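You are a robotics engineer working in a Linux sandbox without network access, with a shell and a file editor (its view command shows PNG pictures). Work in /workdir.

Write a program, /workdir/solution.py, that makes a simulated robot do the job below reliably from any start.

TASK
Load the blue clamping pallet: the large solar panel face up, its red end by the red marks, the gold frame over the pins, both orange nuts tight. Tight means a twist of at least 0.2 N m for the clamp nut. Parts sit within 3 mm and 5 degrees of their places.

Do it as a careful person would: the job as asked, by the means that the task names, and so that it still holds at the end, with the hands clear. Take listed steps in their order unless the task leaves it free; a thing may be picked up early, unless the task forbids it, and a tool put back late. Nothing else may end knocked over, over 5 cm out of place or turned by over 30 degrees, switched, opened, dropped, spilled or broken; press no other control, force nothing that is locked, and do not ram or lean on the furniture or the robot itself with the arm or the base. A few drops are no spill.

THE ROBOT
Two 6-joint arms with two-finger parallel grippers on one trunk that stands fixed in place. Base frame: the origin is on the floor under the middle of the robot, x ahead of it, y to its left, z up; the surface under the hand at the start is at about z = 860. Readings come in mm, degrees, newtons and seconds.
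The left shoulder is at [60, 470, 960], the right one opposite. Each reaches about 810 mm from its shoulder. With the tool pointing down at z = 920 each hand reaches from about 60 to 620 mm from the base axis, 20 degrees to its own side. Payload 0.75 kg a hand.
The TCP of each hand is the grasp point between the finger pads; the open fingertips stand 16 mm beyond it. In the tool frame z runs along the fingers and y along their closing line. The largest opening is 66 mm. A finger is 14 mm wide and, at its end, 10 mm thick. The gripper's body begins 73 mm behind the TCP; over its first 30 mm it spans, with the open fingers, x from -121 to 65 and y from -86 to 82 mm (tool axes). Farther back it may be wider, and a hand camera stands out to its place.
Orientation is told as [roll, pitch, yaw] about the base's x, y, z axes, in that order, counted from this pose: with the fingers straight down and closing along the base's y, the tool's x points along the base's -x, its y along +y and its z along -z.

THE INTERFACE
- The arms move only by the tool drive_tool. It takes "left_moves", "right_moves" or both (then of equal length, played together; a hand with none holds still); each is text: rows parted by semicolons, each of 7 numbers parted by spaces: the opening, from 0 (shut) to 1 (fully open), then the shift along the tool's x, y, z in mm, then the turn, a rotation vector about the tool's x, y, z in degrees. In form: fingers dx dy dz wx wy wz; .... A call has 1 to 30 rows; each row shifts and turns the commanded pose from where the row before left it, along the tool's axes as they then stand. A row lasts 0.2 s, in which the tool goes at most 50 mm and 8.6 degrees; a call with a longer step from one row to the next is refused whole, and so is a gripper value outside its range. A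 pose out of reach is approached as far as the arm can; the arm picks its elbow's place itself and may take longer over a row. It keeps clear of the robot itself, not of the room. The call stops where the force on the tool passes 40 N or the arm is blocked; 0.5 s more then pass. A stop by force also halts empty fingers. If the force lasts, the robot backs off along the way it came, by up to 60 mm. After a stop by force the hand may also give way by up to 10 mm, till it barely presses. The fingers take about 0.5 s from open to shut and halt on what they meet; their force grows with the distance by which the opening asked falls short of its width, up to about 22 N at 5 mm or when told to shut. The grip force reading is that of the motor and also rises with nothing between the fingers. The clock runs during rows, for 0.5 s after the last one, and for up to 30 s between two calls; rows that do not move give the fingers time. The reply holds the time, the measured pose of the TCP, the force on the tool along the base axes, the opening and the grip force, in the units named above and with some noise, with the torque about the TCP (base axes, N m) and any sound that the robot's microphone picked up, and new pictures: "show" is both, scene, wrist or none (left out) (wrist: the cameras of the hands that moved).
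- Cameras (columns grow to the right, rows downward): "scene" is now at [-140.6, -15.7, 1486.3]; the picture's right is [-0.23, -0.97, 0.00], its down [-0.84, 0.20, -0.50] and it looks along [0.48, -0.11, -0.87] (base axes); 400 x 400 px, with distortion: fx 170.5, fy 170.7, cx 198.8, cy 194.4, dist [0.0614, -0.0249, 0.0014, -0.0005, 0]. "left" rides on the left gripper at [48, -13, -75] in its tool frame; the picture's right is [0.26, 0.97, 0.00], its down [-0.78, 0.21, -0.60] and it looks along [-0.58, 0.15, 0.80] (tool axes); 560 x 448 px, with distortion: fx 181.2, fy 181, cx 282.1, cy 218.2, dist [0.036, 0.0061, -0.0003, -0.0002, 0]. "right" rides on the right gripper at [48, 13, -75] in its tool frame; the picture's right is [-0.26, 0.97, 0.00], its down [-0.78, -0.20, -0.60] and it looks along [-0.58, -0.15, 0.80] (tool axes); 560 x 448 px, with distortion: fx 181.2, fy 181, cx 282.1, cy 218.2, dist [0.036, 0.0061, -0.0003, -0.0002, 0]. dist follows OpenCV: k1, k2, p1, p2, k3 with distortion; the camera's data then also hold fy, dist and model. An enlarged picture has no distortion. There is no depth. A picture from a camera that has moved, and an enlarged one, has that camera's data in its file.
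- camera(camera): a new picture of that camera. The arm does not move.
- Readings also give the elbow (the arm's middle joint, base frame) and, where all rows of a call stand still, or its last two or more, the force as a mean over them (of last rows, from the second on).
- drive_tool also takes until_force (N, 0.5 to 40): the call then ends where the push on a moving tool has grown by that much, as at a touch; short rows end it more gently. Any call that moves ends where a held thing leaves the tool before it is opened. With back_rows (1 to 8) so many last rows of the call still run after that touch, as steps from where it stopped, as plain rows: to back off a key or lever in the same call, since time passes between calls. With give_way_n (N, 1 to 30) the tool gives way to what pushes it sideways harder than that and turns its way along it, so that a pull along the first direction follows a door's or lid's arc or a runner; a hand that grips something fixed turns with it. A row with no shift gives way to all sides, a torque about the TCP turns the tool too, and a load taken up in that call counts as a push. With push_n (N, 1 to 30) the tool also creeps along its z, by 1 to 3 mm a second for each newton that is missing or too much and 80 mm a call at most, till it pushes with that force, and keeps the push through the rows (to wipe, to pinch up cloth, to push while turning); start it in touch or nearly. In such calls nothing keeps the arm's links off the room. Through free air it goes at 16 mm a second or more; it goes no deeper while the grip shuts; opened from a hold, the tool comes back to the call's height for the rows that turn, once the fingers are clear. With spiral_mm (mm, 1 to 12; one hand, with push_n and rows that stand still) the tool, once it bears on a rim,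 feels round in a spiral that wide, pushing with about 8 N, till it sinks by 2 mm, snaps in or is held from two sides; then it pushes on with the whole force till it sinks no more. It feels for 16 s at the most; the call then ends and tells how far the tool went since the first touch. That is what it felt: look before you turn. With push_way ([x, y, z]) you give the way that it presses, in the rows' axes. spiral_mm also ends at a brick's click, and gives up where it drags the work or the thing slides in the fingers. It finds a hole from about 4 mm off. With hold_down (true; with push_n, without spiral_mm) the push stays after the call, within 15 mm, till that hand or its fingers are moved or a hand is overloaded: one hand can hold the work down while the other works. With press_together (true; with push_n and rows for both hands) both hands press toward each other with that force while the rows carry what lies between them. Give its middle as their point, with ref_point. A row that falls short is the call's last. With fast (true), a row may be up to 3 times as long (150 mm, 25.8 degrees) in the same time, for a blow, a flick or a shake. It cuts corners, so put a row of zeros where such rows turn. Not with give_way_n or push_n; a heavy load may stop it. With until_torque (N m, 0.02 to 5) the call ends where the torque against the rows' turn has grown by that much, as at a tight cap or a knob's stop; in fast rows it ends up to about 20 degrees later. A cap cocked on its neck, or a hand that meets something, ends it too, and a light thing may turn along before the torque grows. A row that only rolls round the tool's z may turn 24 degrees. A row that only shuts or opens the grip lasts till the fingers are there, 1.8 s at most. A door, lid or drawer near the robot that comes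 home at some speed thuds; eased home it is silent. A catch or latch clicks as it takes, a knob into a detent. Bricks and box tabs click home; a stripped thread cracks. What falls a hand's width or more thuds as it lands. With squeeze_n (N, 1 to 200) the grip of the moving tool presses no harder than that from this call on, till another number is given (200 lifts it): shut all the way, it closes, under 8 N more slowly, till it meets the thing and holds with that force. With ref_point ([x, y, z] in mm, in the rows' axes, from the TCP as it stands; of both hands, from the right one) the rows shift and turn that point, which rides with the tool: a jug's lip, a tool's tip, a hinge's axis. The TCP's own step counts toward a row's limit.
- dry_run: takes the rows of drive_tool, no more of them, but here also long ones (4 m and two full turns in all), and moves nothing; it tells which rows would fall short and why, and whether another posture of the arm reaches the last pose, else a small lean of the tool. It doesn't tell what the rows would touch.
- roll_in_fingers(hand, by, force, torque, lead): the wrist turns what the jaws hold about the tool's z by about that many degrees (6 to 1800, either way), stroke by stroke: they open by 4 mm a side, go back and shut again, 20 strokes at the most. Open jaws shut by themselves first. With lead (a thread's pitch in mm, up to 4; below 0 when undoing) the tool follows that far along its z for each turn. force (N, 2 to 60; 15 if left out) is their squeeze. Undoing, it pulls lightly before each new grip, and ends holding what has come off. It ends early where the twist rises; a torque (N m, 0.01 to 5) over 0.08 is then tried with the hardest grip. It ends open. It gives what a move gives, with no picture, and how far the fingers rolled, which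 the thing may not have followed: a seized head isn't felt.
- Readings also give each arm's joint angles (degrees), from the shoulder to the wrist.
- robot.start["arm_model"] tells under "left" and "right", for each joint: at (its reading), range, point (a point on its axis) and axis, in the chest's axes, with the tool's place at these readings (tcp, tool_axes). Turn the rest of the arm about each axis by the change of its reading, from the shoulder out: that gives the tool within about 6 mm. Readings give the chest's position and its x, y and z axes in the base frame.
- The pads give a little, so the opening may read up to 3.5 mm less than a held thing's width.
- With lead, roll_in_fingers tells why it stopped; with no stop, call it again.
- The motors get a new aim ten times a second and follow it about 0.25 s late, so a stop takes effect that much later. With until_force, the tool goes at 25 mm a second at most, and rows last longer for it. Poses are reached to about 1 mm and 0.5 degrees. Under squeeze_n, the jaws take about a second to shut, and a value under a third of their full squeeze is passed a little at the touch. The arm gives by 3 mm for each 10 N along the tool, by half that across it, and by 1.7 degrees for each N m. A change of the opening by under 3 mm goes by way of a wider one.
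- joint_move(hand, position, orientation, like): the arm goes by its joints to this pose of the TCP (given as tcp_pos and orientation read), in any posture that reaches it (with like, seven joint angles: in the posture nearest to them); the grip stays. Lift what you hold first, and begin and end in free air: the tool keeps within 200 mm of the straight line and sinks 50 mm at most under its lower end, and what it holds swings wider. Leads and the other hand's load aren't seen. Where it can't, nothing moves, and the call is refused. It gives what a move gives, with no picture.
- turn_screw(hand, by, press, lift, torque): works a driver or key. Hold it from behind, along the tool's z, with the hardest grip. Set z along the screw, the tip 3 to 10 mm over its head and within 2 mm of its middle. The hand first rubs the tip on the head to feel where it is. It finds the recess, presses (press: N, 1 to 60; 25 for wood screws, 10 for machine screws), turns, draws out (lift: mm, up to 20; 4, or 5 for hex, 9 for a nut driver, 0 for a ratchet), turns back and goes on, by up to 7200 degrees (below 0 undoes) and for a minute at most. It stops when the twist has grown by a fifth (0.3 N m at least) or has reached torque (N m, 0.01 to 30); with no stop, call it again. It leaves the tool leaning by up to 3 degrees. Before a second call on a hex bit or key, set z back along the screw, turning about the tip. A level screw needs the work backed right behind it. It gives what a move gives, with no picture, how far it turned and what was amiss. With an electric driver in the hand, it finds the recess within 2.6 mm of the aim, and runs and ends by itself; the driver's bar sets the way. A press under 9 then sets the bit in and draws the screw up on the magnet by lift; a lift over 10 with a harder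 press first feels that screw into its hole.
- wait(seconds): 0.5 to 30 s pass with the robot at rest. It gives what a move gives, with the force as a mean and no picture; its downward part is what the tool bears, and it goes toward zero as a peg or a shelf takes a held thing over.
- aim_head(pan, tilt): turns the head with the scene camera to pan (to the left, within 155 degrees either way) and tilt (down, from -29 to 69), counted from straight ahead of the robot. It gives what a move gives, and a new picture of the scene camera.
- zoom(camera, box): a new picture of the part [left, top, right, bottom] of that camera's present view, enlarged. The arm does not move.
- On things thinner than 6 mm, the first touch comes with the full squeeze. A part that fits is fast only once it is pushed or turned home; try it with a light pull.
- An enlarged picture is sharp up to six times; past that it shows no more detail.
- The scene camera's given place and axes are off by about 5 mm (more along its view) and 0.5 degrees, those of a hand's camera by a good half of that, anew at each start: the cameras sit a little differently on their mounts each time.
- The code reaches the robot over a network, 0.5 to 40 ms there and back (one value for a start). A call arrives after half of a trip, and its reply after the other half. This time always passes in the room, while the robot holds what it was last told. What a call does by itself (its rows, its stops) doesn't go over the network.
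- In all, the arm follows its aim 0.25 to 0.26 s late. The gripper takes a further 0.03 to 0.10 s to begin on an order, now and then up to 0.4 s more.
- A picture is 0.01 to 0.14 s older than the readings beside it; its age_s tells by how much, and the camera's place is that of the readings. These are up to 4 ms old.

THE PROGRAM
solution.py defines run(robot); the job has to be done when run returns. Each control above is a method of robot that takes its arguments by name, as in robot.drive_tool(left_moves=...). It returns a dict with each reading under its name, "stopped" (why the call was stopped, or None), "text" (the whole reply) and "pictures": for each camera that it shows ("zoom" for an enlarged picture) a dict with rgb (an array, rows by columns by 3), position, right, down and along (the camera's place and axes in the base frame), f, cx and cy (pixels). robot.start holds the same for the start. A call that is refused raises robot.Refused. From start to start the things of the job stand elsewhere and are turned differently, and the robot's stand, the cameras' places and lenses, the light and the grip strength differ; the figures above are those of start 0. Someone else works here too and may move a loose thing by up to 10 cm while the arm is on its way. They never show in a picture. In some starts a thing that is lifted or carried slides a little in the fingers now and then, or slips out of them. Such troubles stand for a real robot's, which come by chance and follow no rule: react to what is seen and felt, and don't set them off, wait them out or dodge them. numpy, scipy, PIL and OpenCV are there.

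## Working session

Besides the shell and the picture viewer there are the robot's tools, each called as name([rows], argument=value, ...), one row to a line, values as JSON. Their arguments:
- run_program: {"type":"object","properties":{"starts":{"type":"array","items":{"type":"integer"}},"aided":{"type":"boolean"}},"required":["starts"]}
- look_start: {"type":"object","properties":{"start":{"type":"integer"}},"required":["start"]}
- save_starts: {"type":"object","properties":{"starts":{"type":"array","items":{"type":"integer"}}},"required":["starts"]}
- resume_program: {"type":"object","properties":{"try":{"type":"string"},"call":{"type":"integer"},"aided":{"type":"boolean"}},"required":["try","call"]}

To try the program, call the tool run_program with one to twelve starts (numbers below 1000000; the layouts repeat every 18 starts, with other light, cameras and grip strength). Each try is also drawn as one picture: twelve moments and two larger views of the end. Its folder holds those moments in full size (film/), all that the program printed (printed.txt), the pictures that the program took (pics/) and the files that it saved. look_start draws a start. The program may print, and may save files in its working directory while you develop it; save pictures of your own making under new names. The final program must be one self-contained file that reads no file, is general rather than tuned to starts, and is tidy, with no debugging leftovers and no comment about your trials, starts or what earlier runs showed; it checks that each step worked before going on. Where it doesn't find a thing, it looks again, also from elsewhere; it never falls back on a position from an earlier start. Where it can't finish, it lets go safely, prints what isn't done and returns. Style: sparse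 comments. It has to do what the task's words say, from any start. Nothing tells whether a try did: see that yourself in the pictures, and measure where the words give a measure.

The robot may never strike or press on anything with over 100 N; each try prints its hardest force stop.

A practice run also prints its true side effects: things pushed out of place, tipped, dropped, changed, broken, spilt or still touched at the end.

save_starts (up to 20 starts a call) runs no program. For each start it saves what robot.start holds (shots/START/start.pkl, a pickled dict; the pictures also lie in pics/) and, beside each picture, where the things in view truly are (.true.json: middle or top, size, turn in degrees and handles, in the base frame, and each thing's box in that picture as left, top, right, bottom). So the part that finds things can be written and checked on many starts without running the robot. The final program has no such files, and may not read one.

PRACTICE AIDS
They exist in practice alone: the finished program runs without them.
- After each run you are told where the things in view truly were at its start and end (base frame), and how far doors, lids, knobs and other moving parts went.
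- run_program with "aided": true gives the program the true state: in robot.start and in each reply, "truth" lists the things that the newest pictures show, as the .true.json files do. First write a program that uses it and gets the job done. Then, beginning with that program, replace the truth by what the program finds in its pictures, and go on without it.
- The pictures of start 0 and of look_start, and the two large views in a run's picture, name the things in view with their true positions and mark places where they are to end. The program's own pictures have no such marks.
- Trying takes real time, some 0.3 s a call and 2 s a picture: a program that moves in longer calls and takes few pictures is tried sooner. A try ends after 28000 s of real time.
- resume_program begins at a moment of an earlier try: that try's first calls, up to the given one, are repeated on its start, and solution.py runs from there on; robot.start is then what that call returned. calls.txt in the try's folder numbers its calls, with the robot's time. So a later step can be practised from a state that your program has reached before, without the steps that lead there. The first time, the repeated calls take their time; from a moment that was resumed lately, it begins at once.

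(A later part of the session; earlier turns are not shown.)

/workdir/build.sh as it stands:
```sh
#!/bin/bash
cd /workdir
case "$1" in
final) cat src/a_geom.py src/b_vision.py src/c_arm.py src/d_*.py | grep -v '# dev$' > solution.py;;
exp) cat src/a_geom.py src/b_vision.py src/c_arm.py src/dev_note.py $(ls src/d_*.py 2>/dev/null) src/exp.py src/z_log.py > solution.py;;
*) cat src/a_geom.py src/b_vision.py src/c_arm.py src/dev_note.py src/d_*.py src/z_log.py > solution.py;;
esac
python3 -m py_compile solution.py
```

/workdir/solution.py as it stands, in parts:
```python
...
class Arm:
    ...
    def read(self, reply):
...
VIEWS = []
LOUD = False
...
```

```bash
cd /workdir && cat src/a_geom.py src/c_arm.py
```

```text
"""Load the clamping pallet: solar panel, clamp frame, two nuts."""
import contextlib
import copy
import functools
import itertools

import cv2
import numpy as np
from scipy.spatial.transform import Rotation

TABLE = 860.0
TIP = 16.0
OPENING = 66.0
SIDE = {"left": 1, "right": -1}
DOWN = np.diag([-1.0, 1.0, -1.0])


class Trouble(Exception):
    pass


class Misfit(Trouble):
    """A closer look showed that the plan does not fit; nothing has been touched."""


class Stuck(Trouble):
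    """Trying again would not help."""


# ---------------------------------------------------------------- geometry

def turn(vec):
    return Rotation.from_rotvec(vec, degrees=True).as_matrix()


def rotvec(R):
    return Rotation.from_matrix(R[:3, :3]).as_rotvec(degrees=True)


def pose(p=(0, 0, 0), R=None):
    T = np.eye(4)
    T[:3, 3] = p
    if R is not None:
        T[:3, :3] = R
    return T


def flat(x, y, z, yaw=0.0):
    return pose((x, y, z), turn((0, 0, yaw)))


def flats(places):
    """Poses on the table from an array of (x, y, yaw)."""
    T = np.tile(flat(0, 0, TABLE), places.shape[:-1] + (1, 1))
    cos, sin = np.cos(np.radians(places[..., 2])), np.sin(np.radians(places[..., 2]))
    T[..., 0, 0], T[..., 0, 1], T[..., 1, 0], T[..., 1, 1], T[..., :2, 3] = cos, -sin, sin, cos, places[..., :2]
    return T


def place_of(T):
    return np.r_[T[:2, 3], yaw_of(T)]


def twist(v):
    return pose(v[:3], turn(v[3:]))


def untwist(T):
    return np.r_[T[:3, 3], rotvec(T)]


def inv(T):
    return pose(-T[:3, :3].T @ T[:3, 3], T[:3, :3].T)


def carry(T, points):
    return np.asarray(points, float) @ T[:3, :3].T + T[:3, 3]


def carry_all(poses, points):
    return points @ np.swapaxes(poses[..., :3, :3], -1, -2) + poses[..., None, :3, 3]


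def shifted(T, by):
    return pose(T[:3, 3] + by, T[:3, :3])


def yaw_of(T):
    return np.degrees(np.arctan2(T[1, 0], T[0, 0]))


def wrap(angle):
    return (angle + 180) % 360 - 180


def excess(value, limit):
    return np.maximum(value - limit, 0)


def unit(v):
    return v / np.maximum(np.linalg.norm(v, axis=-1, keepdims=True), 1e-9)


def corners(box):
    return np.array(list(itertools.product(box[0:2], box[2:4], box[4:6])), float)



# ---------------------------------------------------------------- the arms

UPPER_ARM, FOREARM, HAND = np.hypot(60, 300), 300.0, 200.0
FLANGE = np.array([[0, 0, 1.0], [0, 1, 0], [-1, 0, 0]])
EASY_STRETCH, FULL_STRETCH = 578.0, 597.0
CLEAR, CLEAR_OF_CONTROLS = TABLE + 56, TABLE + 98


def shoulder(hand):
    return np.array([60.0, 470 * SIDE[hand], 960])


def forward(hand, q):
    upper = turn((0, 0, q[0])) @ turn((0, q[1], 0))
    fore = upper @ turn((0, q[2], 0))
    last = fore @ Rotation.from_euler("XYX", q[3:], degrees=True).as_matrix()
    return pose(shoulder(hand) + upper @ (60, 0, 300) + fore @ (FOREARM, 0, 0) + last @ (HAND, 0, 0), last @ FLANGE)


def wrist_place(hand, T):
    return T[..., :3, 3] - HAND * T[..., :3, 2] - shoulder(hand)


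def arm_slopes(wrist):
    """How steeply the upper arm and the forearm rise, in radians."""
    d = np.minimum(np.linalg.norm(wrist, axis=-1), UPPER_ARM + FOREARM - 3)
    rise = np.arctan2(wrist[..., 2], np.linalg.norm(wrist[..., :2], axis=-1))
    return (rise + np.arccos((UPPER_ARM ** 2 + d ** 2 - FOREARM ** 2) / (2 * UPPER_ARM * d)),
            rise - np.arccos((FOREARM ** 2 + d ** 2 - UPPER_ARM ** 2) / (2 * FOREARM * d)))


def joints_for(hand, T):
    x, y, _ = wrist_place(hand, T)
    upper, fore = arm_slopes(wrist_place(hand, T))
    swing, lift, pitch = np.degrees([np.arctan2(y, x), np.arctan2(300, 60) - upper, -fore])
    wrist = (turn((0, 0, swing)) @ turn((0, pitch, 0))).T @ T[:3, :3] @ FLANGE.T
    return np.r_[swing, lift, pitch - lift, Rotation.from_matrix(wrist).as_euler("XYX", degrees=True)]


def heading(hand, T):
    """The tool's yaw as (direction of the arm, twist of the wrist against it)."""
    wrist = wrist_place(hand, T)
    swing = np.degrees(np.arctan2(wrist[..., 1], wrist[..., 0]))
    yaw = np.degrees(np.arctan2(-T[..., 1, 0] - T[..., 0, 1], T[..., 1, 1] - T[..., 0, 0]))
    return swing, wrap(yaw - swing)


def overreach(hand, T):
    """How far tool poses lie beyond the arm's easy range; below zero within it. The wrist must stay bent."""
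    wrist, along = wrist_place(hand, T), T[..., :3, 2]
    out, stretch = unit(wrist[..., :2]), np.linalg.norm(wrist, axis=-1)
    forward_lean, side_lean = (out * along[..., :2]).sum(-1), out[..., 0] * along[..., 1] - out[..., 1] * along[..., 0]
    slope = arm_slopes(wrist)[1]
    bend = forward_lean * np.sin(slope) - along[..., 2] * np.cos(slope) + 0.8 * np.abs(side_lean)
    return np.max([stretch - EASY_STRETCH, 2 * (np.abs(heading(hand, T)[1]) - 160), -200 * (forward_lean + 0.42), 200 * (0.3 - bend)], 0)


def within_reach(hand, T):
    wrist = wrist_place(hand, T)
    over = excess(np.linalg.norm(wrist[:2]), np.sqrt(FULL_STRETCH ** 2 - wrist[2] ** 2))
    return shifted(T, np.r_[-over * unit(wrist[:2]), 0])


def softness(hand, q):
    """How far each joint's command must lead it: against gravity, and either way against friction."""
    reach = np.linalg.norm(carry(forward(hand, q), (0, 0, -30))[:2] - shoulder(hand)[:2])
    return np.array([0, -0.003 * reach, -0.3, 0, 0, 0]), np.array([0.12, 0.0018 * reach, 0.35, 0.12, 0.2, 0.12])


def upright(x, y, z, yaw):
    return pose((x, y, z), turn((0, 0, yaw)) @ DOWN)


def raised(T, by):
    return shifted(T, (0, 0, by))


class Arm:
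    """One arm. `at` is where the tool really is; `aim` is the commanded pose, in the motors' own reckoning."""

    def __init__(self, robot, hand):
        self.robot, self.hand = robot, hand
        self.offsets = np.zeros(6)
        self.doubt = np.diag(np.square([0.3, 1.0, 1.0, 2.0, 2.0, 3.0]))
        self.mount = nominal_mount(hand)
        self.opening = 1.0
        self.held = self.held_at = None
        self.parked = False
        self.controls = np.inf
        self.trim = np.zeros(6)
        self.idle_torques = [0.05] * 3
        self.reset(robot.start[hand + "_tcp_pos"], 0)

    def reset(self, position, yaw):
        """Go by the joints to an upright pose in the usual posture; the commanded pose is then known."""
        like = self.robot.start[self.hand + "_joint angles"]
        self.read(self.robot.joint_move(hand=self.hand, position=list(position), orientation=[0, 0, yaw], like=like))
        self.aim = upright(*position, yaw)

    def read(self, reply):
        s = -SIDE[self.hand]
        self.joints = np.array(reply[self.hand + "_joint angles"])[[0, 1, 3, 4, 5, 6]] * (s, 1, 1, s, 1, s) - (0, 0, 90, 0, 0, 0)
        self.at = forward(self.hand, self.joints + self.offsets)
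        self.width = reply[self.hand + "_width"]
        self.force = np.array(reply[self.hand + "_ft_force"])
        self.torque = reply[self.hand + "_wrist_torque"][2]
        self.reply = reply

    def sighting(self, T):
        """Where a thing that is now seen at T lies, as a function of the joint offsets."""
        joints, seen = self.joints, inv(self.at) @ T
        return lambda offsets: forward(self.hand, joints + offsets) @ seen

    def correct(self, miss, noise):
        """Change the joint offsets so that miss(offsets) comes nearer to zero, unless it is too large to believe."""
        now = miss(self.offsets)
        slope = np.stack([(miss(self.offsets + 0.01 * e) - now) / 0.01 for e in np.eye(6)], 1)
        self.doubt += np.eye(6) * 0.03 ** 2
        trust = np.linalg.inv(slope @ self.doubt @ slope.T + np.diag(np.square(noise)))
        if now @ trust @ now < 60:
            gain = self.doubt @ slope.T @ trust
            self.offsets = self.offsets - gain @ now
            self.doubt = self.doubt - gain @ slope @ self.doubt
            self.read(self.reply)

    def level(self, T):
        """Correct the joint offsets by a thing seen at T that lies flat on the table."""
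        lies = self.sighting(T)
        self.correct(lambda offsets: np.r_[lies(offsets)[2, 3] - TABLE, np.degrees(lies(offsets)[:2, 2])], (0.6, 0.4, 0.4))
        return lies(self.offsets)

    def send(self, aims, **options):
        """Command these poses one after the other."""
        self.parked = False
        for k in range(0, len(aims), 30):
            rows = []
            for aim in aims[k:k + 30]:
                rows.append(" ".join("%.3f" % v for v in (self.opening, *untwist(inv(self.aim) @ aim))))
                self.aim = aim
            self.read(self.robot.drive_tool(**{self.hand + "_moves": ";".join(rows)}, **options))
            if self.reply["stopped"]:
                note("stopped", self.hand, self.reply["stopped"], self.at[:3, 3], self.force)  # dev
                self.aim = forward(self.hand, self.joints)
                raise Trouble("the %s arm was stopped: %s" % (self.hand, self.reply["stopped"]))
            if np.linalg.norm(forward(self.hand, self.joints)[:3, 3] - self.aim[:3, 3]) > 65:
                raise Trouble("the %s arm does not follow" % self.hand)

    def go(self, aims, step=40):
        self.send([aim for start, end in zip([self.aim, *aims], aims) for aim in self.way(start, end, step, 8.4)])

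    def way(self, start, end, step, angle):
        spin = sum(heading(self.hand, end)) - sum(heading(self.hand, start))
        lean = rotvec((turn((0, 0, spin)) @ start[:3, :3]).T @ end[:3, :3])
        shift = end[:3, 3] - start[:3, 3]
        n = int(max(np.linalg.norm(shift) / step, (abs(spin) + np.linalg.norm(lean)) / angle)) + 1
        return [within_reach(self.hand, pose(start[:3, 3] + shift * t, turn((0, 0, spin * t)) @ start[:3, :3] @ turn(lean * t)))
                for t in np.arange(1, n + 1) / n]

    def joints_at(self, T):
        return joints_for(self.hand, within_reach(self.hand, T)) - self.offsets

    def aim_for(self, q, motion):
        """The command that brings the joints to q when they get there by this motion."""
        sag, play = softness(self.hand, q)
        return forward(self.hand, q + sag + self.trim + play * np.clip(wrap(motion) / 0.15, -1, 1))

    def move(self, *stops, step=25):
        path = [T for start, end in zip([self.at, *stops], stops) for T in self.way(start, end, step, min(7.0, step / 2))]
        joints = np.array([self.joints, *map(self.joints_at, path)])
        self.trim = np.zeros(6)
        self.go([self.aim_for(q, motion) for q, motion in zip(joints[1:], np.diff(joints, axis=0))])

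    def above(self, T, level=None):
        """The pose, raised till the fingers and what they hold are over this level, or clear of all that stands there."""
        points = corners((-7, 7, -43, 43, TIP, TIP))
        if self.held:
            points = np.vstack([points, carry(self.held_at, self.held.shape.corners)])
        points = carry(T, points)
        level = level or (CLEAR_OF_CONTROLS if points[:, 0].max() > self.controls else CLEAR)
        return raised(T, excess(level, points[:, 2].min()))

    def rise(self):
        self.move(self.above(self.at), step=12)

    def hover(self, T):
        self.move(self.above(self.at), self.above(T), step=15 if self.held else 25)

    def nudge(self, target, free=False):
        """A short move that also makes up for what the last one fell short; in free air that is a lasting error."""
        sag, play = softness(self.hand, self.joints)
        aimed = joints_for(self.hand, self.aim)
        lead = wrap(aimed - self.joints) - sag
        self.trim = np.clip(self.trim, lead - play, lead + play)
        if free:
            self.aim, self.trim = forward(self.hand, aimed - self.trim), np.zeros(6)
        q = self.joints_at(target)
        self.go([self.aim_for(q, q - self.joints)], 10)

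    def settle(self, target, within):
        """Come to rest this near a target close by."""
        for _ in range(8):
            if (np.abs(self.lack(target)[:3]) < within).all():
                break
            self.nudge(target)
        self.nudge(self.at)

    def lack(self, target):
        return np.r_[target[:3, 3] - self.at[:3, 3], rotvec(target[:3, :3] @ self.at[:3, :3].T)]

    def lower(self, target, above=0.0, feel=0.0):
        """Come down in steps to `above` the target, keeping over it. Tells whether something was touched,
        which is expected only in the last `feel` mm."""
        friction, centring = 4.0, 0 if feel else 4
        for _ in range(45):
            lack = self.lack(target)
            height, aside = -lack[2] - above, np.linalg.norm(lack[:2])
            note("   low", lack, self.force, self.trim) if LOUD else 0  # dev
            if self.force[2] > friction + (4.5 if height < feel else 12):
                return True
            drop = float(np.clip(height / 3, 1.3, 9)) * (0.4 if aside > 1 + height / 5 else 1)
            if height < 0.6:
                if aside < 2.5 or not centring:
                    return False
                drop, centring = 0.0, centring - 1
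            before = self.at[2, 3]
            self.nudge(raised(target, above + height - drop), (height > feel or not feel) and self.force[2] < friction + 2)
            if before - self.at[2, 3] > 0.7 * drop:
                friction = np.clip(self.force[2], friction, friction + 1)
        return True

    def bear(self, depth=0.0):
        """Let the tool float where it is, or bear down by a command so many mm deeper."""
        self.trim = np.zeros(6)
        self.go([raised(self.aim_for(self.joints, np.zeros(6)), -depth)], 10)

    def roll(self, by, sink=0.0):
        n = int(abs(by) / 21) + 1
        self.send([self.aim @ flat(0, 0, sink * k / n, by * k / n) for k in range(1, n + 1)])

    def fingers(self, width):
        self.opening = float(np.clip(width / OPENING, 0, 1))
        self.go([self.aim] * 3)

    def holds(self, part):
        return -4.5 < self.width - part.width < 2.5

    def park(self):
        if not self.parked:
            self.opening, position, yaw = 1.0, (300, 440 * SIDE[self.hand], 1080), -20 * SIDE[self.hand]
            try:
                self.move(raised(self.at, excess(TABLE + 110, self.at[2, 3])), upright(*position, yaw))
            except Trouble:
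                self.reset(position, yaw)
            self.parked = True

    def view(self, points=None):
        """The hand camera's picture with the fingers masked; with points, enlarged round them."""
        if points is None:
            pic = self.robot.camera(camera=self.hand)["pictures"][self.hand]
        else:
            whole = self.robot.start["pictures"][self.hand]
            box = box_round(whole, project(whole, carry(inv(self.at @ self.mount), points)), 3.5)
            pic = self.robot.zoom(camera=self.hand, box=box)["pictures"]["zoom"]
        fingers = [carry(self.at, finger_points(hull, side, self.width)) for side in (1, -1) for hull in FINGER_HULLS]
        view = View(pic, self.at @ self.mount).without(fingers)
        VIEWS.append(dict(pic=pic, at=view.at, tool=self.at, hidden=view.hidden, w=self.width, h=self.hand, fits=[]))  # dev
        return view

    def find_camera(self):
        """Where the camera sits on the hand, from its picture of the open fingertips. Tells how well they showed."""
        pic = self.robot.zoom(camera=self.hand, box=[170, 120, 390, 295])["pictures"]["zoom"]
        view, tips = View(pic, nominal_mount(self.hand)), FingerTips(self.width)
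        fit = max((Fit([view], tips, pose((x, y, 0)), (4, 4, 4, 0.2, 0.2, 0.2), (25, 12, 6, 3, 3))
                   for x in (-8, -4, 0, 4, 8) for y in (-5, 0, 5)), key=lambda f: f.count)
        note("camera", self.hand, (inv(fit.T) @ view.at)[:3, 3], fit.share)  # dev
        return fit.share, inv(fit.T) @ view.at


def box_round(pic, uv, most):
    size = np.array(pic["rgb"].shape[1::-1])
    low, high = np.clip(uv.min(0), 0, size), np.clip(uv.max(0), 0, size)
    span = size * np.clip(((high - low + 12) / size).max(), 1 / most, 1)
    corner = np.clip((low + high - span) / 2, 0, size - span)
    return [int(round(v)) for v in (*corner, *(corner + span))]
```

```bash
cd /workdir && cat lg.sh; for s in 118 127 125; do echo == $s; grep -E "TROUBLE|stopped|DROP|SLIDE|PUSH|SHIFT|SEATED|TIP|TAKE" runs/061_start$s/log.txt | cut -c1-170; done
```

```text
#!/bin/bash
# lg.sh RUN [from to] : the log without fits; with a range, in full
d=$(ls -d /workdir/runs/$1* | head -1)
if [ -z "$2" ]; then grep -v "seek\|  fit\|twist\|regrip\|  down\|  shut\|  held\|camera" $d/log.txt | cut -c1-170
else awk -v a=$2 -v b=$3 '{n=substr($1,2)+0; if(n>=a&&n<=b) print}' $d/log.txt | sed 's/array//g; s/  */ /g' | cut -c1-190; fi
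== 118
#20 SHIFT pallet left 1 [413.64  30.19 -39.27] [379.    -6.98   5.73]
#27 TAKE pallet left 1 [-35.     0.    13.22   0.   -10.     0.  ]
#59 TAKE panel right 157 [ -8.   0.   0.   0.   0. 180.]
#61 TROUBLE the panel is not where it was
#76 TAKE panel right 92 [-16.     0.     1.22 -15.69   0.   179.32]
#99 DROP panel [ 525.98 -202.26   90.12] 0.0
#101 TROUBLE the panel dropped
#116 SHIFT panel right 217 [ 526.94 -202.79   90.72] [ 509.   -196.98   90.72]
#116 TAKE panel right 217 [  0.   0.   0.   0.   0. 180.]
#155 TAKE panel right 72 [-16.     0.     1.22   0.   -10.     0.  ]
#176 DROP panel [417.08 -26.61  28.93] 0.79
#178 TROUBLE the panel dropped
#193 SLIDE panel right 25 [415.14 -31.12  10.41  23.27   9.72 -22.9 ] [93.86 -5.86  0.  ]
#209 TROUBLE the panel was not felt
#224 SHIFT pallet left 2 [386.03  29.     7.98] [399.    93.02  -7.02]
#228 TAKE pallet left 2 [-35.     0.    14.39   0.   -20.     0.  ]
#249 TAKE panel left 200 [  0.     0.    -2.12 -12.7  -29.87   3.4 ]
#251 TROUBLE the panel is not where it was
#265 SHIFT pallet left 3 [397.35  94.78  -7.38] [499.    23.02 -97.38]
#265 TAKE pallet left 3 [-35.    0.   15.5   0.  -30.    0. ]
#282 stopped left stopped in row 1 (left hand): the force on the tool passed its limit at 40 N (the readings are from after the stop); the commanded pose is now the measu
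#282 TROUBLE the left arm was stopped: stopped in row 1 (left hand): the force on the tool passed its limit at 40 N (the readings are from after the stop); the commanded 
#300 TAKE panel left 197 [  0.     0.     2.39   0.   -20.     0.  ]
#342   SEATED panel [ 0.4   0.5   0.6  -0.15 -0.01 -0.02]
#342 SHIFT pallet left 2 [496.7   26.01 -95.79] [389.    83.02   9.21]
#342 TAKE pallet left 2 [-35.     0.    14.39   0.   -20.     0.  ]
#377 TROUBLE the fingers did not get down beside the pallet
#391 SHIFT pallet right 18 [496.99  26.03 -95.41] [ 389.     63.02 -155.41]
#395 TAKE pallet right 18 [ 35.     0.    15.5   46.59  -0.   173.87]
#421 TAKE frame left 67 [0.  0.  1.5 0.  0.  0. ]
#437 DROP frame [443.49 189.67 -18.39] 0.07
#439 TROUBLE the frame dropped
#453 TAKE frame left 67 [0.  0.  1.5 0.  0.  0. ]
#470 DROP frame [ 397.18   82.53 -114.61] 0.76
#472 TROUBLE the frame dropped
#486 SHIFT frame left 36 [ 397.24   83.17 -115.87] [ 399.    173.02 -155.87]
#486 TAKE frame left 36 [-55.     0.    -3.36  -0.    15.69 179.32]
#540 TAKE frame left 67 [0.  0.  1.5 0.  0.  0. ]
#584   SEATED frame [-0.44  0.21  1.01 -0.45 -0.02 -0.01]
== 127
#20 TAKE panel right 244 [ 8.    0.   -4.41 12.97  9.96  1.13]
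#44 DROP panel [ 413.76 -160.29   51.73] 0.15
#46 TROUBLE the panel dropped
#61 SLIDE panel right 0 [ 409.73 -154.24    7.79   66.99  -13.93    6.47] [-25.73  48.38   0.  ]
#98 SHIFT panel right 247 [ 387.43 -106.95   63.17] [ 554.   -215.86 -116.83]
#98 TAKE panel right 247 [8. 0. 0. 0. 0. 0.]
#135 TAKE panel right 232 [  0.     0.     3.5   46.59  -0.   173.87]
#166 DROP panel [ 403.34 -168.43   69.04] 0.1
#168 TROUBLE the panel dropped
#193 SLIDE panel right 0 [ 400.68 -165.06    4.84   67.85   -7.55    3.66] [-16.68  59.2    0.  ]
#232 SHIFT panel right 247 [ 387.03 -108.63   64.66] [ 554.   -215.86 -115.34]
#232 TAKE panel right 247 [8. 0. 0. 0. 0. 0.]
#272 TAKE panel right 232 [  0.     0.     3.5   46.59  -0.   173.87]
#318 DROP panel [ 408.33 -188.11   69.86] 0.02
#320 TROUBLE the panel dropped
#345 SLIDE panel right 0 [ 385.74 -191.44    3.38   64.34   -7.49    3.82] [-1.74 85.58  0.  ]
#391 SHIFT panel right 247 [ 388.96 -107.27   63.33] [ 554.   -215.86 -116.67]
#391 TAKE panel right 247 [8. 0. 0. 0. 0. 0.]
#466 TAKE panel right 232 [  0.     0.     3.5   46.59  -0.   173.87]
#517   SEATED panel [-0.5   0.44  0.7  -0.16  0.27 -0.1 ]
#517 SLIDE frame left 25 [555.52  54.19   0.77  79.51  -0.37  -0.5 ] [-11.52  99.95   0.  ]
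#575 SHIFT pallet left 0 [436.24  41.32 -78.06] [ 414.    104.14 -108.06]
#575 TAKE pallet left 0 [-35.   0.  12.   0.   0.   0.]
#595 TAKE frame left 107 [  0.     0.     3.89  31.26  -0.   177.27]
#617 DROP frame [504.11  72.43 141.27] 0.38
#619 TROUBLE the frame dropped
#633 TAKE frame left 107 [  0.     0.     3.89  31.26  -0.   177.27]
#657 DROP frame [482.84  81.26 170.92] 0.51
#659 TROUBLE the frame dropped
#673 TAKE frame left 107 [  0.     0.     3.89  31.26  -0.   177.27]
#729 TROUBLE the frame does not go into its place
#761 TAKE frame left 67 [0.  0.  1.5 0.  0.  0. ]
#803   SEATED frame [ 0.17  0.69  0.91  0.06  0.1  -0.09]
== 125
#20 SHIFT pallet left 1 [426.35   1.04 -90.06] [329.    13.79 -90.06]
#27 TAKE pallet left 1 [-35.     0.    13.22   0.   -10.     0.  ]
#59 TAKE panel right 247 [8. 0. 0. 0. 0. 0.]
#89 DROP panel [ 461.23 -113.19  147.47] 0.24
#91 TROUBLE the panel dropped
#106 SLIDE panel right 15 [ 462.12 -118.78    4.28  147.04    3.62    5.53] [ 6.88 62.57  0.  ]
#145 TAKE panel right 232 [  0.     0.     3.5   46.59  -0.   173.87]
#173 DROP panel [ 475.63 -130.97  133.33] 0.13
#175 TROUBLE the panel dropped
#190 TAKE panel right 411 [ 27.     0.     0.45  46.04  10.51 171.82]
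#212 DROP panel [ 483.99 -129.69  121.34] 0.09
#214 TROUBLE the panel dropped
#229 SLIDE panel right 15 [ 478.81 -130.25    2.7   120.05    5.25    2.87] [-9.81 94.04  0.  ]
#278 SHIFT panel left 347 [473.83 -40.08 119.42] [489.   163.79  99.42]
#282 TAKE panel left 347 [ 16.     0.     2.39  31.26  -0.   177.27]
#329 TAKE panel left 187 [0. 0. 0. 0. 0. 0.]
#371   SEATED panel [ 0.45  0.42  0.83 -0.06  0.29  0.  ]
#371 TAKE frame left 67 [0.  0.  1.5 0.  0.  0. ]
#396 DROP frame [388.77 173.24 -85.75] 0.1
#397 stopped left stopped in row 3 (left hand): the held thing left the tool; the commanded pose is now the measured one [391.81 177.37 925.25] [ 0.1 -1.8  0.5]
#397 TROUBLE the left arm was stopped: stopped in row 3 (left hand): the held thing left the tool; the commanded pose is now the measured one
#411 TAKE frame left 67 [0.  0.  1.5 0.  0.  0. ]
#442 DROP frame [339.44  26.21 -89.85] 0.92
#444 TROUBLE the frame dropped
#458 SHIFT frame left 126 [351.66  40.05  93.64] [449.   113.79  93.64]
#462 TAKE frame left 126 [ 55.     0.    -3.36 -10.     0.     0.  ]
#489 stopped left stopped in row 1 (left hand): the held thing left the tool; the commanded pose is now the measured one [347.99  92.1  943.18] [-0.1 -0.1 -0.8]
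#489 TROUBLE the left arm was stopped: stopped in row 1 (left hand): the held thing left the tool; the commanded pose is now the measured one
#503 TAKE frame left 67 [0.  0.  1.5 0.  0.  0. ]
#525 TROUBLE the frame is not held
#526 stopped left stopped in row 2 (left hand): the held thing left the tool; the commanded pose is now the measured one [331.94  50.3  929.13] [ 4.2 -5.6  2.5]
#539 TAKE frame left 67 [0.  0.  1.5 0.  0.  0. ]
#564 stopped left stopped in row 2 (left hand): the held thing left the tool; the commanded pose is now the measured one [329.46  53.15 929.83] [ 4.1 -6.7  2.8]
#564 TROUBLE the left arm was stopped: stopped in row 2 (left hand): the held thing left the tool; the commanded pose is now the measured one
#578 TAKE frame left 72 [  0.     0.     2.72   0.   -10.     0.  ]
#601 stopped left stopped in row 5 (left hand): the held thing left the tool; the commanded pose is now the measured one [325.01  69.38 948.95] [-2.7  2.  -1.7]
#601 TROUBLE the left arm was stopped: stopped in row 5 (left hand): the held thing left the tool; the commanded pose is now the measured one
#615 TAKE frame left 67 [0.  0.  1.5 0.  0.  0. ]
#644 stopped left stopped in row 5 (left hand): the held thing left the tool; the commanded pose is now the measured one [323.94  68.2  945.36] [-2.5  3.4 -2. ]
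#644 TROUBLE the left arm was stopped: stopped in row 5 (left hand): the held thing left the tool; the commanded pose is now the measured one
#658 TAKE frame left 67 [0.  0.  1.5 0.  0.  0. ]
#704   SEATED frame [-0.52 -0.35  0.94  0.36  0.04  0.25]
```

```bash
cd /workdir && ./build.sh final && python3 - <<'E'
import ast,builtins,re
src=open('solution.py').read()
t=ast.parse(src)
defined=set()
for n in ast.walk(t):
    if isinstance(n,(ast.FunctionDef,ast.ClassDef)): defined.add(n.name)
    if isinstance(n,ast.Name) and isinstance(n.ctx,ast.Store): defined.add(n.id)
    if isinstance(n,ast.arg): defined.add(n.arg)
    if isinstance(n,ast.alias): defined.add((n.asname or n.name).split('.')[0])
    if isinstance(n,ast.ExceptHandler) and n.name: defined.add(n.name)
used={n.id for n in ast.walk(t) if isinstance(n,ast.Name) and isinstance(n.ctx,ast.Load)}
attrs={n.attr for n in ast.walk(t) if isinstance(n,ast.Attribute) and isinstance(n.ctx,ast.Load)}
stored={n.attr for n in ast.walk(t) if isinstance(n,ast.Attribute) and isinstance(n.ctx,ast.Store)}
print('undefined',used-defined-set(dir(builtins)))
print('unused',defined-used-attrs)
print('attrs stored never read',stored-attrs)
print(re.findall(r'.*(?:note\(|truth|open\(|# dev|VIEWS|LOUD).*',src))
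print(len(src.splitlines()), max(map(len,src.splitlines())))
E
cat src/b_vision.py
```

```text
undefined set()
unused {'run', '_', '__init__'}
attrs stored never read {'spread', 'tip'}
[]
1734 142

# ---------------------------------------------------------------- shapes of the parts

BLUE, CELLS, RED, GOLD, ORANGE, COPPER, DARK, GREY, GREEN, OTHER, UNSURE = range(11)
# For each colour, a mix of red, green, blue and redness that rises where that colour begins.
TONES = np.array([(-1, 0, 1, 0), (-1, 0, 1, 0), (1, -1, 0, 0), (0.5, 0.5, -1, 0), (0, 0, 0, 200), (0, 1, -1, 0),
                  (-0.3, -0.4, -0.3, 0), (-0.3, -0.4, -0.3, 0), (-1.3, 2.2, -1.1, 0)])


class Shape:
    """Coloured boxes (x0, x1, y0, y1, z0, z1, colour), with z = 0 at the part's underside."""

    def __init__(self, boxes, colours):
        self.boxes = np.array(boxes, float)
        self.colours = colours
        self.solids = [corners(b) for b in self.boxes]
        self.corners = np.vstack(self.solids)
        points, ways = [], []
        for box in self.boxes[self.boxes[:, 6] != UNSURE]:
            c = corners(box)
            for a, b in itertools.combinations(c, 2):
                length = np.linalg.norm(b - a)
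                if np.count_nonzero(b - a) == 1 and length > 4:
                    steps = np.linspace(1.2, length - 1.2, int(length / 1.5))
                    points += [a + (b - a) * s / length for s in steps]
                    ways += [(b - a) / length] * len(steps)
        self.points, self.ways = np.array(points), np.array(ways)

    def face_along(self, eye, rays):
        """The colour that each ray meets first; plus a half on a side wall."""
        rays = np.where(np.abs(rays) < 1e-9, 1e-9, rays)[:, None]
        eye = np.atleast_2d(eye)[:, None]
        a, b = (self.boxes[:, 0:6:2] - eye) / rays, (self.boxes[:, 1:6:2] - eye) / rays
        slabs = np.minimum(a, b)
        enter = np.where(slabs.max(2) > np.maximum(a, b).min(2), np.inf, slabs.max(2))
        first = enter.argmin(1)
        wall = slabs[np.arange(len(first)), first].argmax(1) < 2
        return np.where(np.isfinite(enter.min(1)), self.boxes[first, 6] + 0.5 * wall, OTHER)

    def outline(self, eye):
        """Edge points of the top faces seen from the eye, each with its direction into a known colour, and that colour."""
        rays = self.points - eye
        across = unit(np.cross(unit(rays), self.ways))
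        seen = [self.face_along(eye, rays + across * s) for s in (-1.0, -0.004, 0.004, 1.0)]
        keep = (seen[0] == seen[1]) & (seen[2] == seen[3]) & (seen[1] != seen[2])
        colour = np.where((seen[1] == GOLD) | (seen[2] == GOLD), GOLD, np.minimum(seen[1], seen[2]))
        keep &= (np.maximum(seen[1], seen[2]) < UNSURE) & np.isin(colour, self.colours)
        inward = np.where((seen[1] == colour)[:, None], -across, across)
        return self.points[keep], self.ways[keep], inward[keep], colour[keep].astype(int)

    def plan(self, points):
        eyes = np.c_[points, np.full(len(points), 100.0)]
        return self.face_along(eyes, np.tile([0, 0, -1.0], (len(points), 1))).astype(int)


class Disc:
    """An upright knurled cylinder with a bore."""

    colours = (ORANGE,)

    def __init__(self, radius, foot, height):
        self.radius, self.foot, self.height = radius, foot, height
        self.boxes = np.array([(-radius, radius, -radius, radius, 0, height, ORANGE)])
        a = np.radians(np.arange(0, 360, 2.5))
        self.ring = np.c_[np.cos(a), np.sin(a), 0 * a]
        self.points = self.corners = np.vstack([self.ring[::9] * radius + (0, 0, z) for z in (0, height)])
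        self.solids = [self.corners]

    def outline(self, eye):
        near = self.ring @ eye > self.radius
        points = self.ring * self.radius + np.outer(np.where(near, self.foot, self.height), (0, 0, 1))
        ways = np.cross((0, 0, 1), self.ring)
        across = unit(np.cross(points - eye, ways))
        inward = across * np.sign((across * ((0, 0, self.height / 2) - points)).sum(1))[:, None]
        return points, ways, inward, np.full(len(points), ORANGE)

    def plan(self, points):
        return np.where(np.linalg.norm(points, axis=1) < self.radius + 1, ORANGE, OTHER)


def mirrored(box, x=True, y=True):
    return [(*sorted((box[0] * i, box[1] * i)), *sorted((box[2] * j, box[3] * j)), *box[4:])
            for i in ((1, -1) if x else (1,)) for j in ((1, -1) if y else (1,))]


STUD_X, STUD_TOP, PAD_TOP, FRAME_TOP = 61.4, 36.0, 18.0, 29.0
KEY = (48.2, 18.0)
PALLET_BOXES = (
    [(-77.85, 77.85, -42.3, 42.3, 0, 10, BLUE), (-33.95, 33.95, -16.95, 16.95, 10, 18, OTHER), (44.5, 52, 14, 22, 10, 28, UNSURE)]
    + mirrored((-52.4, -29.9, 30.95, 40.8, 10, 10.1, RED), x=False)
    + mirrored((40.9, 44.1, -29, 29, 10, 19, OTHER), y=False) + mirrored((26.1, 44.1, 25.9, 29, 10, 19, OTHER))
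    + mirrored((40.4, 44.6, -29.5, 29.5, 18, 21, UNSURE), y=False) + mirrored((25.6, 44.6, 25.4, 29.5, 18, 21, UNSURE))
    + mirrored((53, 70, -8.5, 8.5, 10, 21, UNSURE), y=False) + mirrored((57.5, 65.5, -4, 4, 20, 37, UNSURE), y=False))
NUT_COVER = mirrored((48, 75, -13.5, 13.5, 29, 48, UNSURE), y=False)
FRAME_BOXES = mirrored((39.67, 73.85, -27.8, 27.8, 0, 8, GOLD), y=False) + mirrored((-39.67, 39.67, 20.17, 27.8, 0, 8, GOLD), x=False)
SEATED_FRAME = [(*box[:4], 21, 29, GOLD) for box in FRAME_BOXES] + [(-40, 40, -25, 25, 18, 21, OTHER)]
PALLET = Shape(PALLET_BOXES, (BLUE, RED))
PALLET_WITH_FRAME = Shape(PALLET_BOXES + SEATED_FRAME + NUT_COVER, (GOLD, BLUE, RED))
FRAME = Shape(FRAME_BOXES, (GOLD,))
FACE = (3, 3.0003)
PANEL = Shape([(-39.9, 39.9, -24.9, 24.9, 0, 3, OTHER), (-31.2, 31.2, -22.15, 22.15, *FACE, CELLS), (-39.9, -32.3, -24.9, 24.9, *FACE, RED)]
              + mirrored((33.75, 38.65, -9.1, 9.1, 3, 3.0006, COPPER), y=False), (CELLS, RED, COPPER))
PANEL_BACK = Shape([(-39.9, 39.9, -24.9, 24.9, 0, 0.01, OTHER), (-39.9, 39.9, -24.9, 24.9, 2.99, 3, GREEN)], (GREEN,))
RIBS = mirrored((-70, 70, 22, 28, 4, 14, UNSURE), x=False)
BOARD = Shape([(-74.8, 74.8, -49.8, 49.8, 0, 4, GREY)], (GREY,))
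NUT = Disc(12.75, 4.0, 14.0)

# One finger, from its tip: along the tool's x, outward from its inner face, along the tool's z.
FINGER_TIP = np.array([(8.3, 0, 0), (-1.9, 0, 0), (8.3, 1.4, 0), (-10.9, 2.5, -30), (14.4, 2.5, -30), (14.4, 14.5, -30)])
FINGER_HULLS = [np.vstack([FINGER_TIP, [(-17, 4, -47), (18, 4, -44), (18, 20, -44), (-17, 20, -47)]]),
                np.array([(x, y, z) for y in (3, 23) for x, z in ((18, -41), (25, -45), (29, -52), (26, -64), (-22, -64), (-17, -45))]),
                corners((-22, 24, 3, 24, -80, -62))]


def pallet_with_panel(x, y):
    return Shape([*PALLET_BOXES, *(PANEL.boxes + (x, x, y, y, PAD_TOP, PAD_TOP, 0))], (BLUE, CELLS, RED))


# ---------------------------------------------------------------- pictures

def camera_pose(pic):
    axes = np.c_[pic["right"], pic["down"], pic["along"]]
    return pose(pic["position"], Rotation.from_matrix(axes).as_matrix())


class View:
    """A picture with its colour masks; `at` is the camera's pose in the frame that things are sought in."""

    def __init__(self, pic, at):
        self.pic, self.at = pic, at
        self.rgb = pic["rgb"].astype(np.float32)
        few = self.rgb[::4, ::4].reshape(-1, 3)
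        grey = few[(few.max(1) < 1.45 * few.min(1)) & (few.max(1) < 245) & (few.min(1) > 50)]
        if len(grey) > 200:
            self.rgb /= np.median(grey / grey.mean(1, keepdims=True), 0)
        r, g, b = np.log(cv2.GaussianBlur(self.rgb, (0, 0), 0.7) + 12).transpose(2, 0, 1)
        u, v = r - g, g - b
        light = self.rgb.max(2) / np.percentile(few.max(1), 90)
        slot = np.ones((int(np.clip(7 * pic["f"] / abs(at[2, 3] - TABLE), 1, 25)) | 1,) * 2, np.uint8)
        drab = np.uint8((light > 0.08) & (light < 0.6) & (np.abs(u) < 0.17) & (np.abs(v) < 0.17))
        self.masks = {BLUE: (u + v < -0.42) & (v < -0.1), CELLS: (u + v < -0.16) & (v < -0.1) & (u > 1.05 * v),
                      RED: (u > 0.4) & (v < 0.3 * u), GOLD: (u < 0.36) & (v > 0.3) & (u < 0.6 * v), ORANGE: (u > 0.3) & (v > 0.38 * u),
                      COPPER: (u < 0.45) & (u + v > 0.28) & (v > 0.16), DARK: light < 0.4,
                      GREY: cv2.morphologyEx(drab, cv2.MORPH_OPEN, slot), GREEN: (u < -0.02) & (v > 0.02) & (v - u > 0.06)}
        self.layers = np.dstack([self.rgb, np.clip(u, 0.1, 0.5)])
        self.hidden = np.zeros(light.shape, np.uint8)

    def project(self, points):
        return project(self.pic, carry(inv(self.at), points))

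    def without(self, solids):
        """The same view with these convex solids masked."""
        view = copy.copy(self)
        view.hidden = self.hidden.copy()
        for points in solids:
            hull = cv2.convexHull(np.round(np.clip(self.project(points), -5000, 5000)).astype(np.int32))
            cv2.fillConvexPoly(view.hidden, hull, 1)
            cv2.polylines(view.hidden, [hull], True, 1, 2 * int(1.5 + self.pic["f"] / 200))
        return view

    def without_colour(self, colour):
        view = copy.copy(self)
        solid = cv2.morphologyEx(np.uint8(self.masks[colour]), cv2.MORPH_OPEN, np.ones((3, 3)))
        view.hidden = self.hidden | cv2.dilate(solid, np.ones((5, 5)))
        return view

    def sample(self, image, uv, outside=0.0):
        uv = uv.astype(np.float32)
        return cv2.remap(np.asarray(image, np.float32), uv[..., 0], uv[..., 1], cv2.INTER_LINEAR,
                         borderMode=cv2.BORDER_CONSTANT, borderValue=outside)

    def colour_at(self, points):
        uv = self.project(points)[None]
        seen = self.sample(self.hidden, uv, 1.0)[0] == 0
        return self.sample(self.rgb, uv)[0][seen]

    def edges(self, uv, inward, colours, reach):
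        """How far along `inward` the colour begins, to a fraction of a pixel; nan where no edge shows."""
        steps = np.arange(-reach - 3, reach + 3.1, 0.5)
        line = uv[:, None] + inward[:, None] * steps[:, None]
        tone = np.einsum("nkc,nc->nk", self.sample(self.layers, line), TONES[colours])
        tone[self.sample(self.hidden, line, 1.0) > 0] = np.nan
        rise = np.nan_to_num(tone[:, 9:-3] - tone[:, 3:-9] + 0 * (tone[:, 12:] + tone[:, :-12]))
        least = np.zeros(len(uv))
        for colour in set(colours):
            own = colours == colour
            shows = self.sample(self.masks[colour], line[own]) > 0.5
            rise[own] *= shows[:, 10:-2] & ~(shows[:, :-12] & (colour == ORANGE))
            least[own] = max(15.0, 0.4 * np.percentile(rise[own].max(1), 70))
        peak = (rise * (1 - 0.4 * np.abs(steps[6:-6]) / reach)).argmax(1)
        rows = np.arange(len(uv))[:, None]
        near = peak[:, None] + np.arange(1, 11)
        slope = np.nan_to_num(tone[rows, near + 1] - tone[rows, near])
        slope = np.maximum(slope - 0.25 * slope.max(1, keepdims=True), 0)
        offset = (slope * (steps[near] + 0.25)).sum(1) / (slope.sum(1) + 1e-9)
        return np.where(rise[rows[:, 0], peak] > least, offset, np.nan)


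def project(pic, points):
    xy = points[..., :2] / np.maximum(points[..., 2:], 1.0)
    if pic.get("dist") is not None:
        r2 = np.minimum((xy ** 2).sum(-1, keepdims=True), 4.0)
        xy = xy * (1 + pic["dist"][0] * r2 + pic["dist"][1] * r2 ** 2)
    return xy * (pic["f"], pic.get("fy", pic["f"])) + (pic["cx"], pic["cy"])


def match_edges(view, shape, T, reach):
    points, ways, inward, colours = shape.outline(carry(inv(T), view.at[:3, 3]))
    uv = view.project(carry(T, points))
    normal = unit(view.project(carry(T, points + 0.2 * ways)) - uv)[:, ::-1] * (1, -1)
    normal *= np.sign(((view.project(carry(T, points + 0.2 * inward)) - uv) * normal).sum(1))[:, None]
    seen = len(uv) > 0 and view.sample(view.hidden, uv[:, None] + normal[:, None] * [[-3], [3]], 1.0).max(1) == 0
    if not np.any(seen):
        return points[:0], uv[:0], normal[:0], np.zeros(0)
    points, uv, normal = points[seen], uv[seen], normal[seen]
    offset = view.edges(uv, normal, colours[seen], reach)
    return points, uv + normal * offset[:, None], normal, offset


class Fit:
    """The pose of a shape whose outline lies best on the pictures' edges."""

    def __init__(self, views, shape, guess, doubt=(15, 15, 15, 6, 6, 8), reaches=(20, 12, 6, 3, 3)):
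        T, stiffness = guess, np.diag(1 / np.square(doubt, dtype=float))
        self.T, self.count, self.share, self.spread = guess, 0, 0.0, np.array(doubt, float)
        for reach in reaches:
            matches = [(view, *match_edges(view, shape, T, reach)[:3]) for view in views]

            def misses(at):
                return np.concatenate([((v.project(carry(at, p)) - uv) * n).sum(1) for v, p, uv, n in matches])

            if np.isfinite(misses(T)).sum() < 12:
                return
            for width in (1.0, 0.6, 0.35, 0.25):
                miss = misses(T)
                found = np.isfinite(miss)
                slope = np.stack([(misses(T @ twist(0.01 * e)) - miss)[found] / 0.01 for e in np.eye(6)], 1)
                weight = 1 / (1 + (miss[found] / max(0.6, reach * width * 0.6)) ** 2) ** 2 / max(2.0, reach ** 2 / 4)
                normal = slope.T @ (slope * weight[:, None]) + stiffness
                pull = slope.T @ (weight * miss[found]) + stiffness @ untwist(inv(guess) @ T)
                T = T @ twist(-np.linalg.solve(normal, pull))
        good = np.abs(np.nan_to_num(misses(T), nan=99.0)) < max(1.2, views[0].pic["f"] / 250)
        self.T, self.count, self.share = T, int(good.sum()), float(good.mean())
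        self.spread = np.sqrt(np.diag(np.linalg.inv(normal)))


def search(views, shape, area, level, yaws=range(0, 360, 5), count=1, cell=2.0):
    """Best places (score, pose) of a shape lying at `level` within area (x0, x1, y0, y1), by its colours."""
    half = int((np.linalg.norm(shape.corners[:, :2], axis=1).max() + 10) / cell)
    xs, ys = (np.arange(area[k] - half * cell, area[k + 1] + half * cell + 1, cell) for k in (0, 2))
    grid = np.stack(np.meshgrid(*[np.arange(-half, half + 1) * cell] * 2, indexing="ij"), -1)
    plan = shape.plan(grid.reshape(-1, 2)).reshape(grid.shape[:2])
    best = np.full((len(xs) - 2 * half, len(ys) - 2 * half), -9.0)
    best_yaw = np.zeros_like(best)
    layers = []
    for colour, weight in zip(shape.colours, np.array([1.0, 0.4, 0.15]) / sum([1.0, 0.4, 0.15][:len(shape.colours)])):
        top = level + shape.boxes[shape.boxes[:, 6] == colour, 5].max()
        uvs = [view.project(np.stack(np.meshgrid(xs, ys, [top], indexing="ij"), -1)[:, :, 0]) for view in views]
        clear = [1 - view.sample(view.hidden, uv, 1.0) for view, uv in zip(views, uvs)]
        has = sum(c * view.sample(view.masks[colour], uv) for c, view, uv in zip(clear, views, uvs)) / np.maximum(sum(clear), 1)
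        body = (plan == colour).astype(np.float32)
        alike = (plan == UNSURE) | (np.maximum(plan, colour) <= CELLS)
        rim = cv2.dilate(body, np.ones((9, 9))) * (1 - cv2.dilate(body, np.ones((3, 3)))) * ~alike
        body, rim = body * weight / body.sum(), rim * weight / min(body.sum(), 1.4 * rim.sum())
        layers += [(has, 1.3 * body - rim), (np.minimum(sum(clear), 1), -0.3 * body)]
    for yaw in yaws:
        spin = cv2.getRotationMatrix2D((half, half), float(yaw), 1.0)
        score = sum(cv2.matchTemplate(np.float32(image), cv2.warpAffine(np.float32(kernel), spin, kernel.shape), cv2.TM_CCORR)
                    for image, kernel in layers)
        best_yaw[score > best] = yaw
        best = np.maximum(best, score)
    places = []
    for _ in range(count):
        i, j = np.unravel_index(best.argmax(), best.shape)
        places.append((best[i, j], flat(xs[i + half], ys[j + half], level, best_yaw[i, j])))
        gap = int(max(shape.corners[:, 1].max(), 20) / cell)
        best[max(0, i - gap):i + gap + 1, max(0, j - gap):j + gap + 1] = -9
    return places


def finger_points(points, side, width):
    return (points + (0, width / 2, TIP - 0.8)) * (1, side, 1)


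class FingerTips:
    """The outlines of both fingertips as the hand's own camera sees them, in the tool frame."""

    def __init__(self, width):
        rows = []
        for side in (1, -1):
            c = finger_points(FINGER_TIP, side, width)
            for a, b, first, last, n in ((0, 1, 0.15, 0.85, 24), (1, 3, 0.05, 0.8, 30), (2, 5, 0.05, 0.8, 30)):
                rows += [(c[a] + (c[b] - c[a]) * s, unit(c[b] - c[a]), c.mean(0)) for s in np.linspace(first, last, n)]
        self.points, self.ways, self.middles = np.array(rows).transpose(1, 0, 2)

    def outline(self, eye):
        across = unit(np.cross(self.points - eye, self.ways))
        inward = across * np.sign((across * (self.middles - self.points)).sum(1))[:, None]
        return self.points, self.ways, inward, np.full(len(inward), DARK)


def nominal_mount(hand):
    along = unit(np.array([-0.5772, 0.1535 * SIDE[hand], 0.802]))
    right = unit(np.cross(along, (0, 0, 1)))
    return pose((48, -12.75 * SIDE[hand], -75), np.c_[right, np.cross(along, right), along])
```

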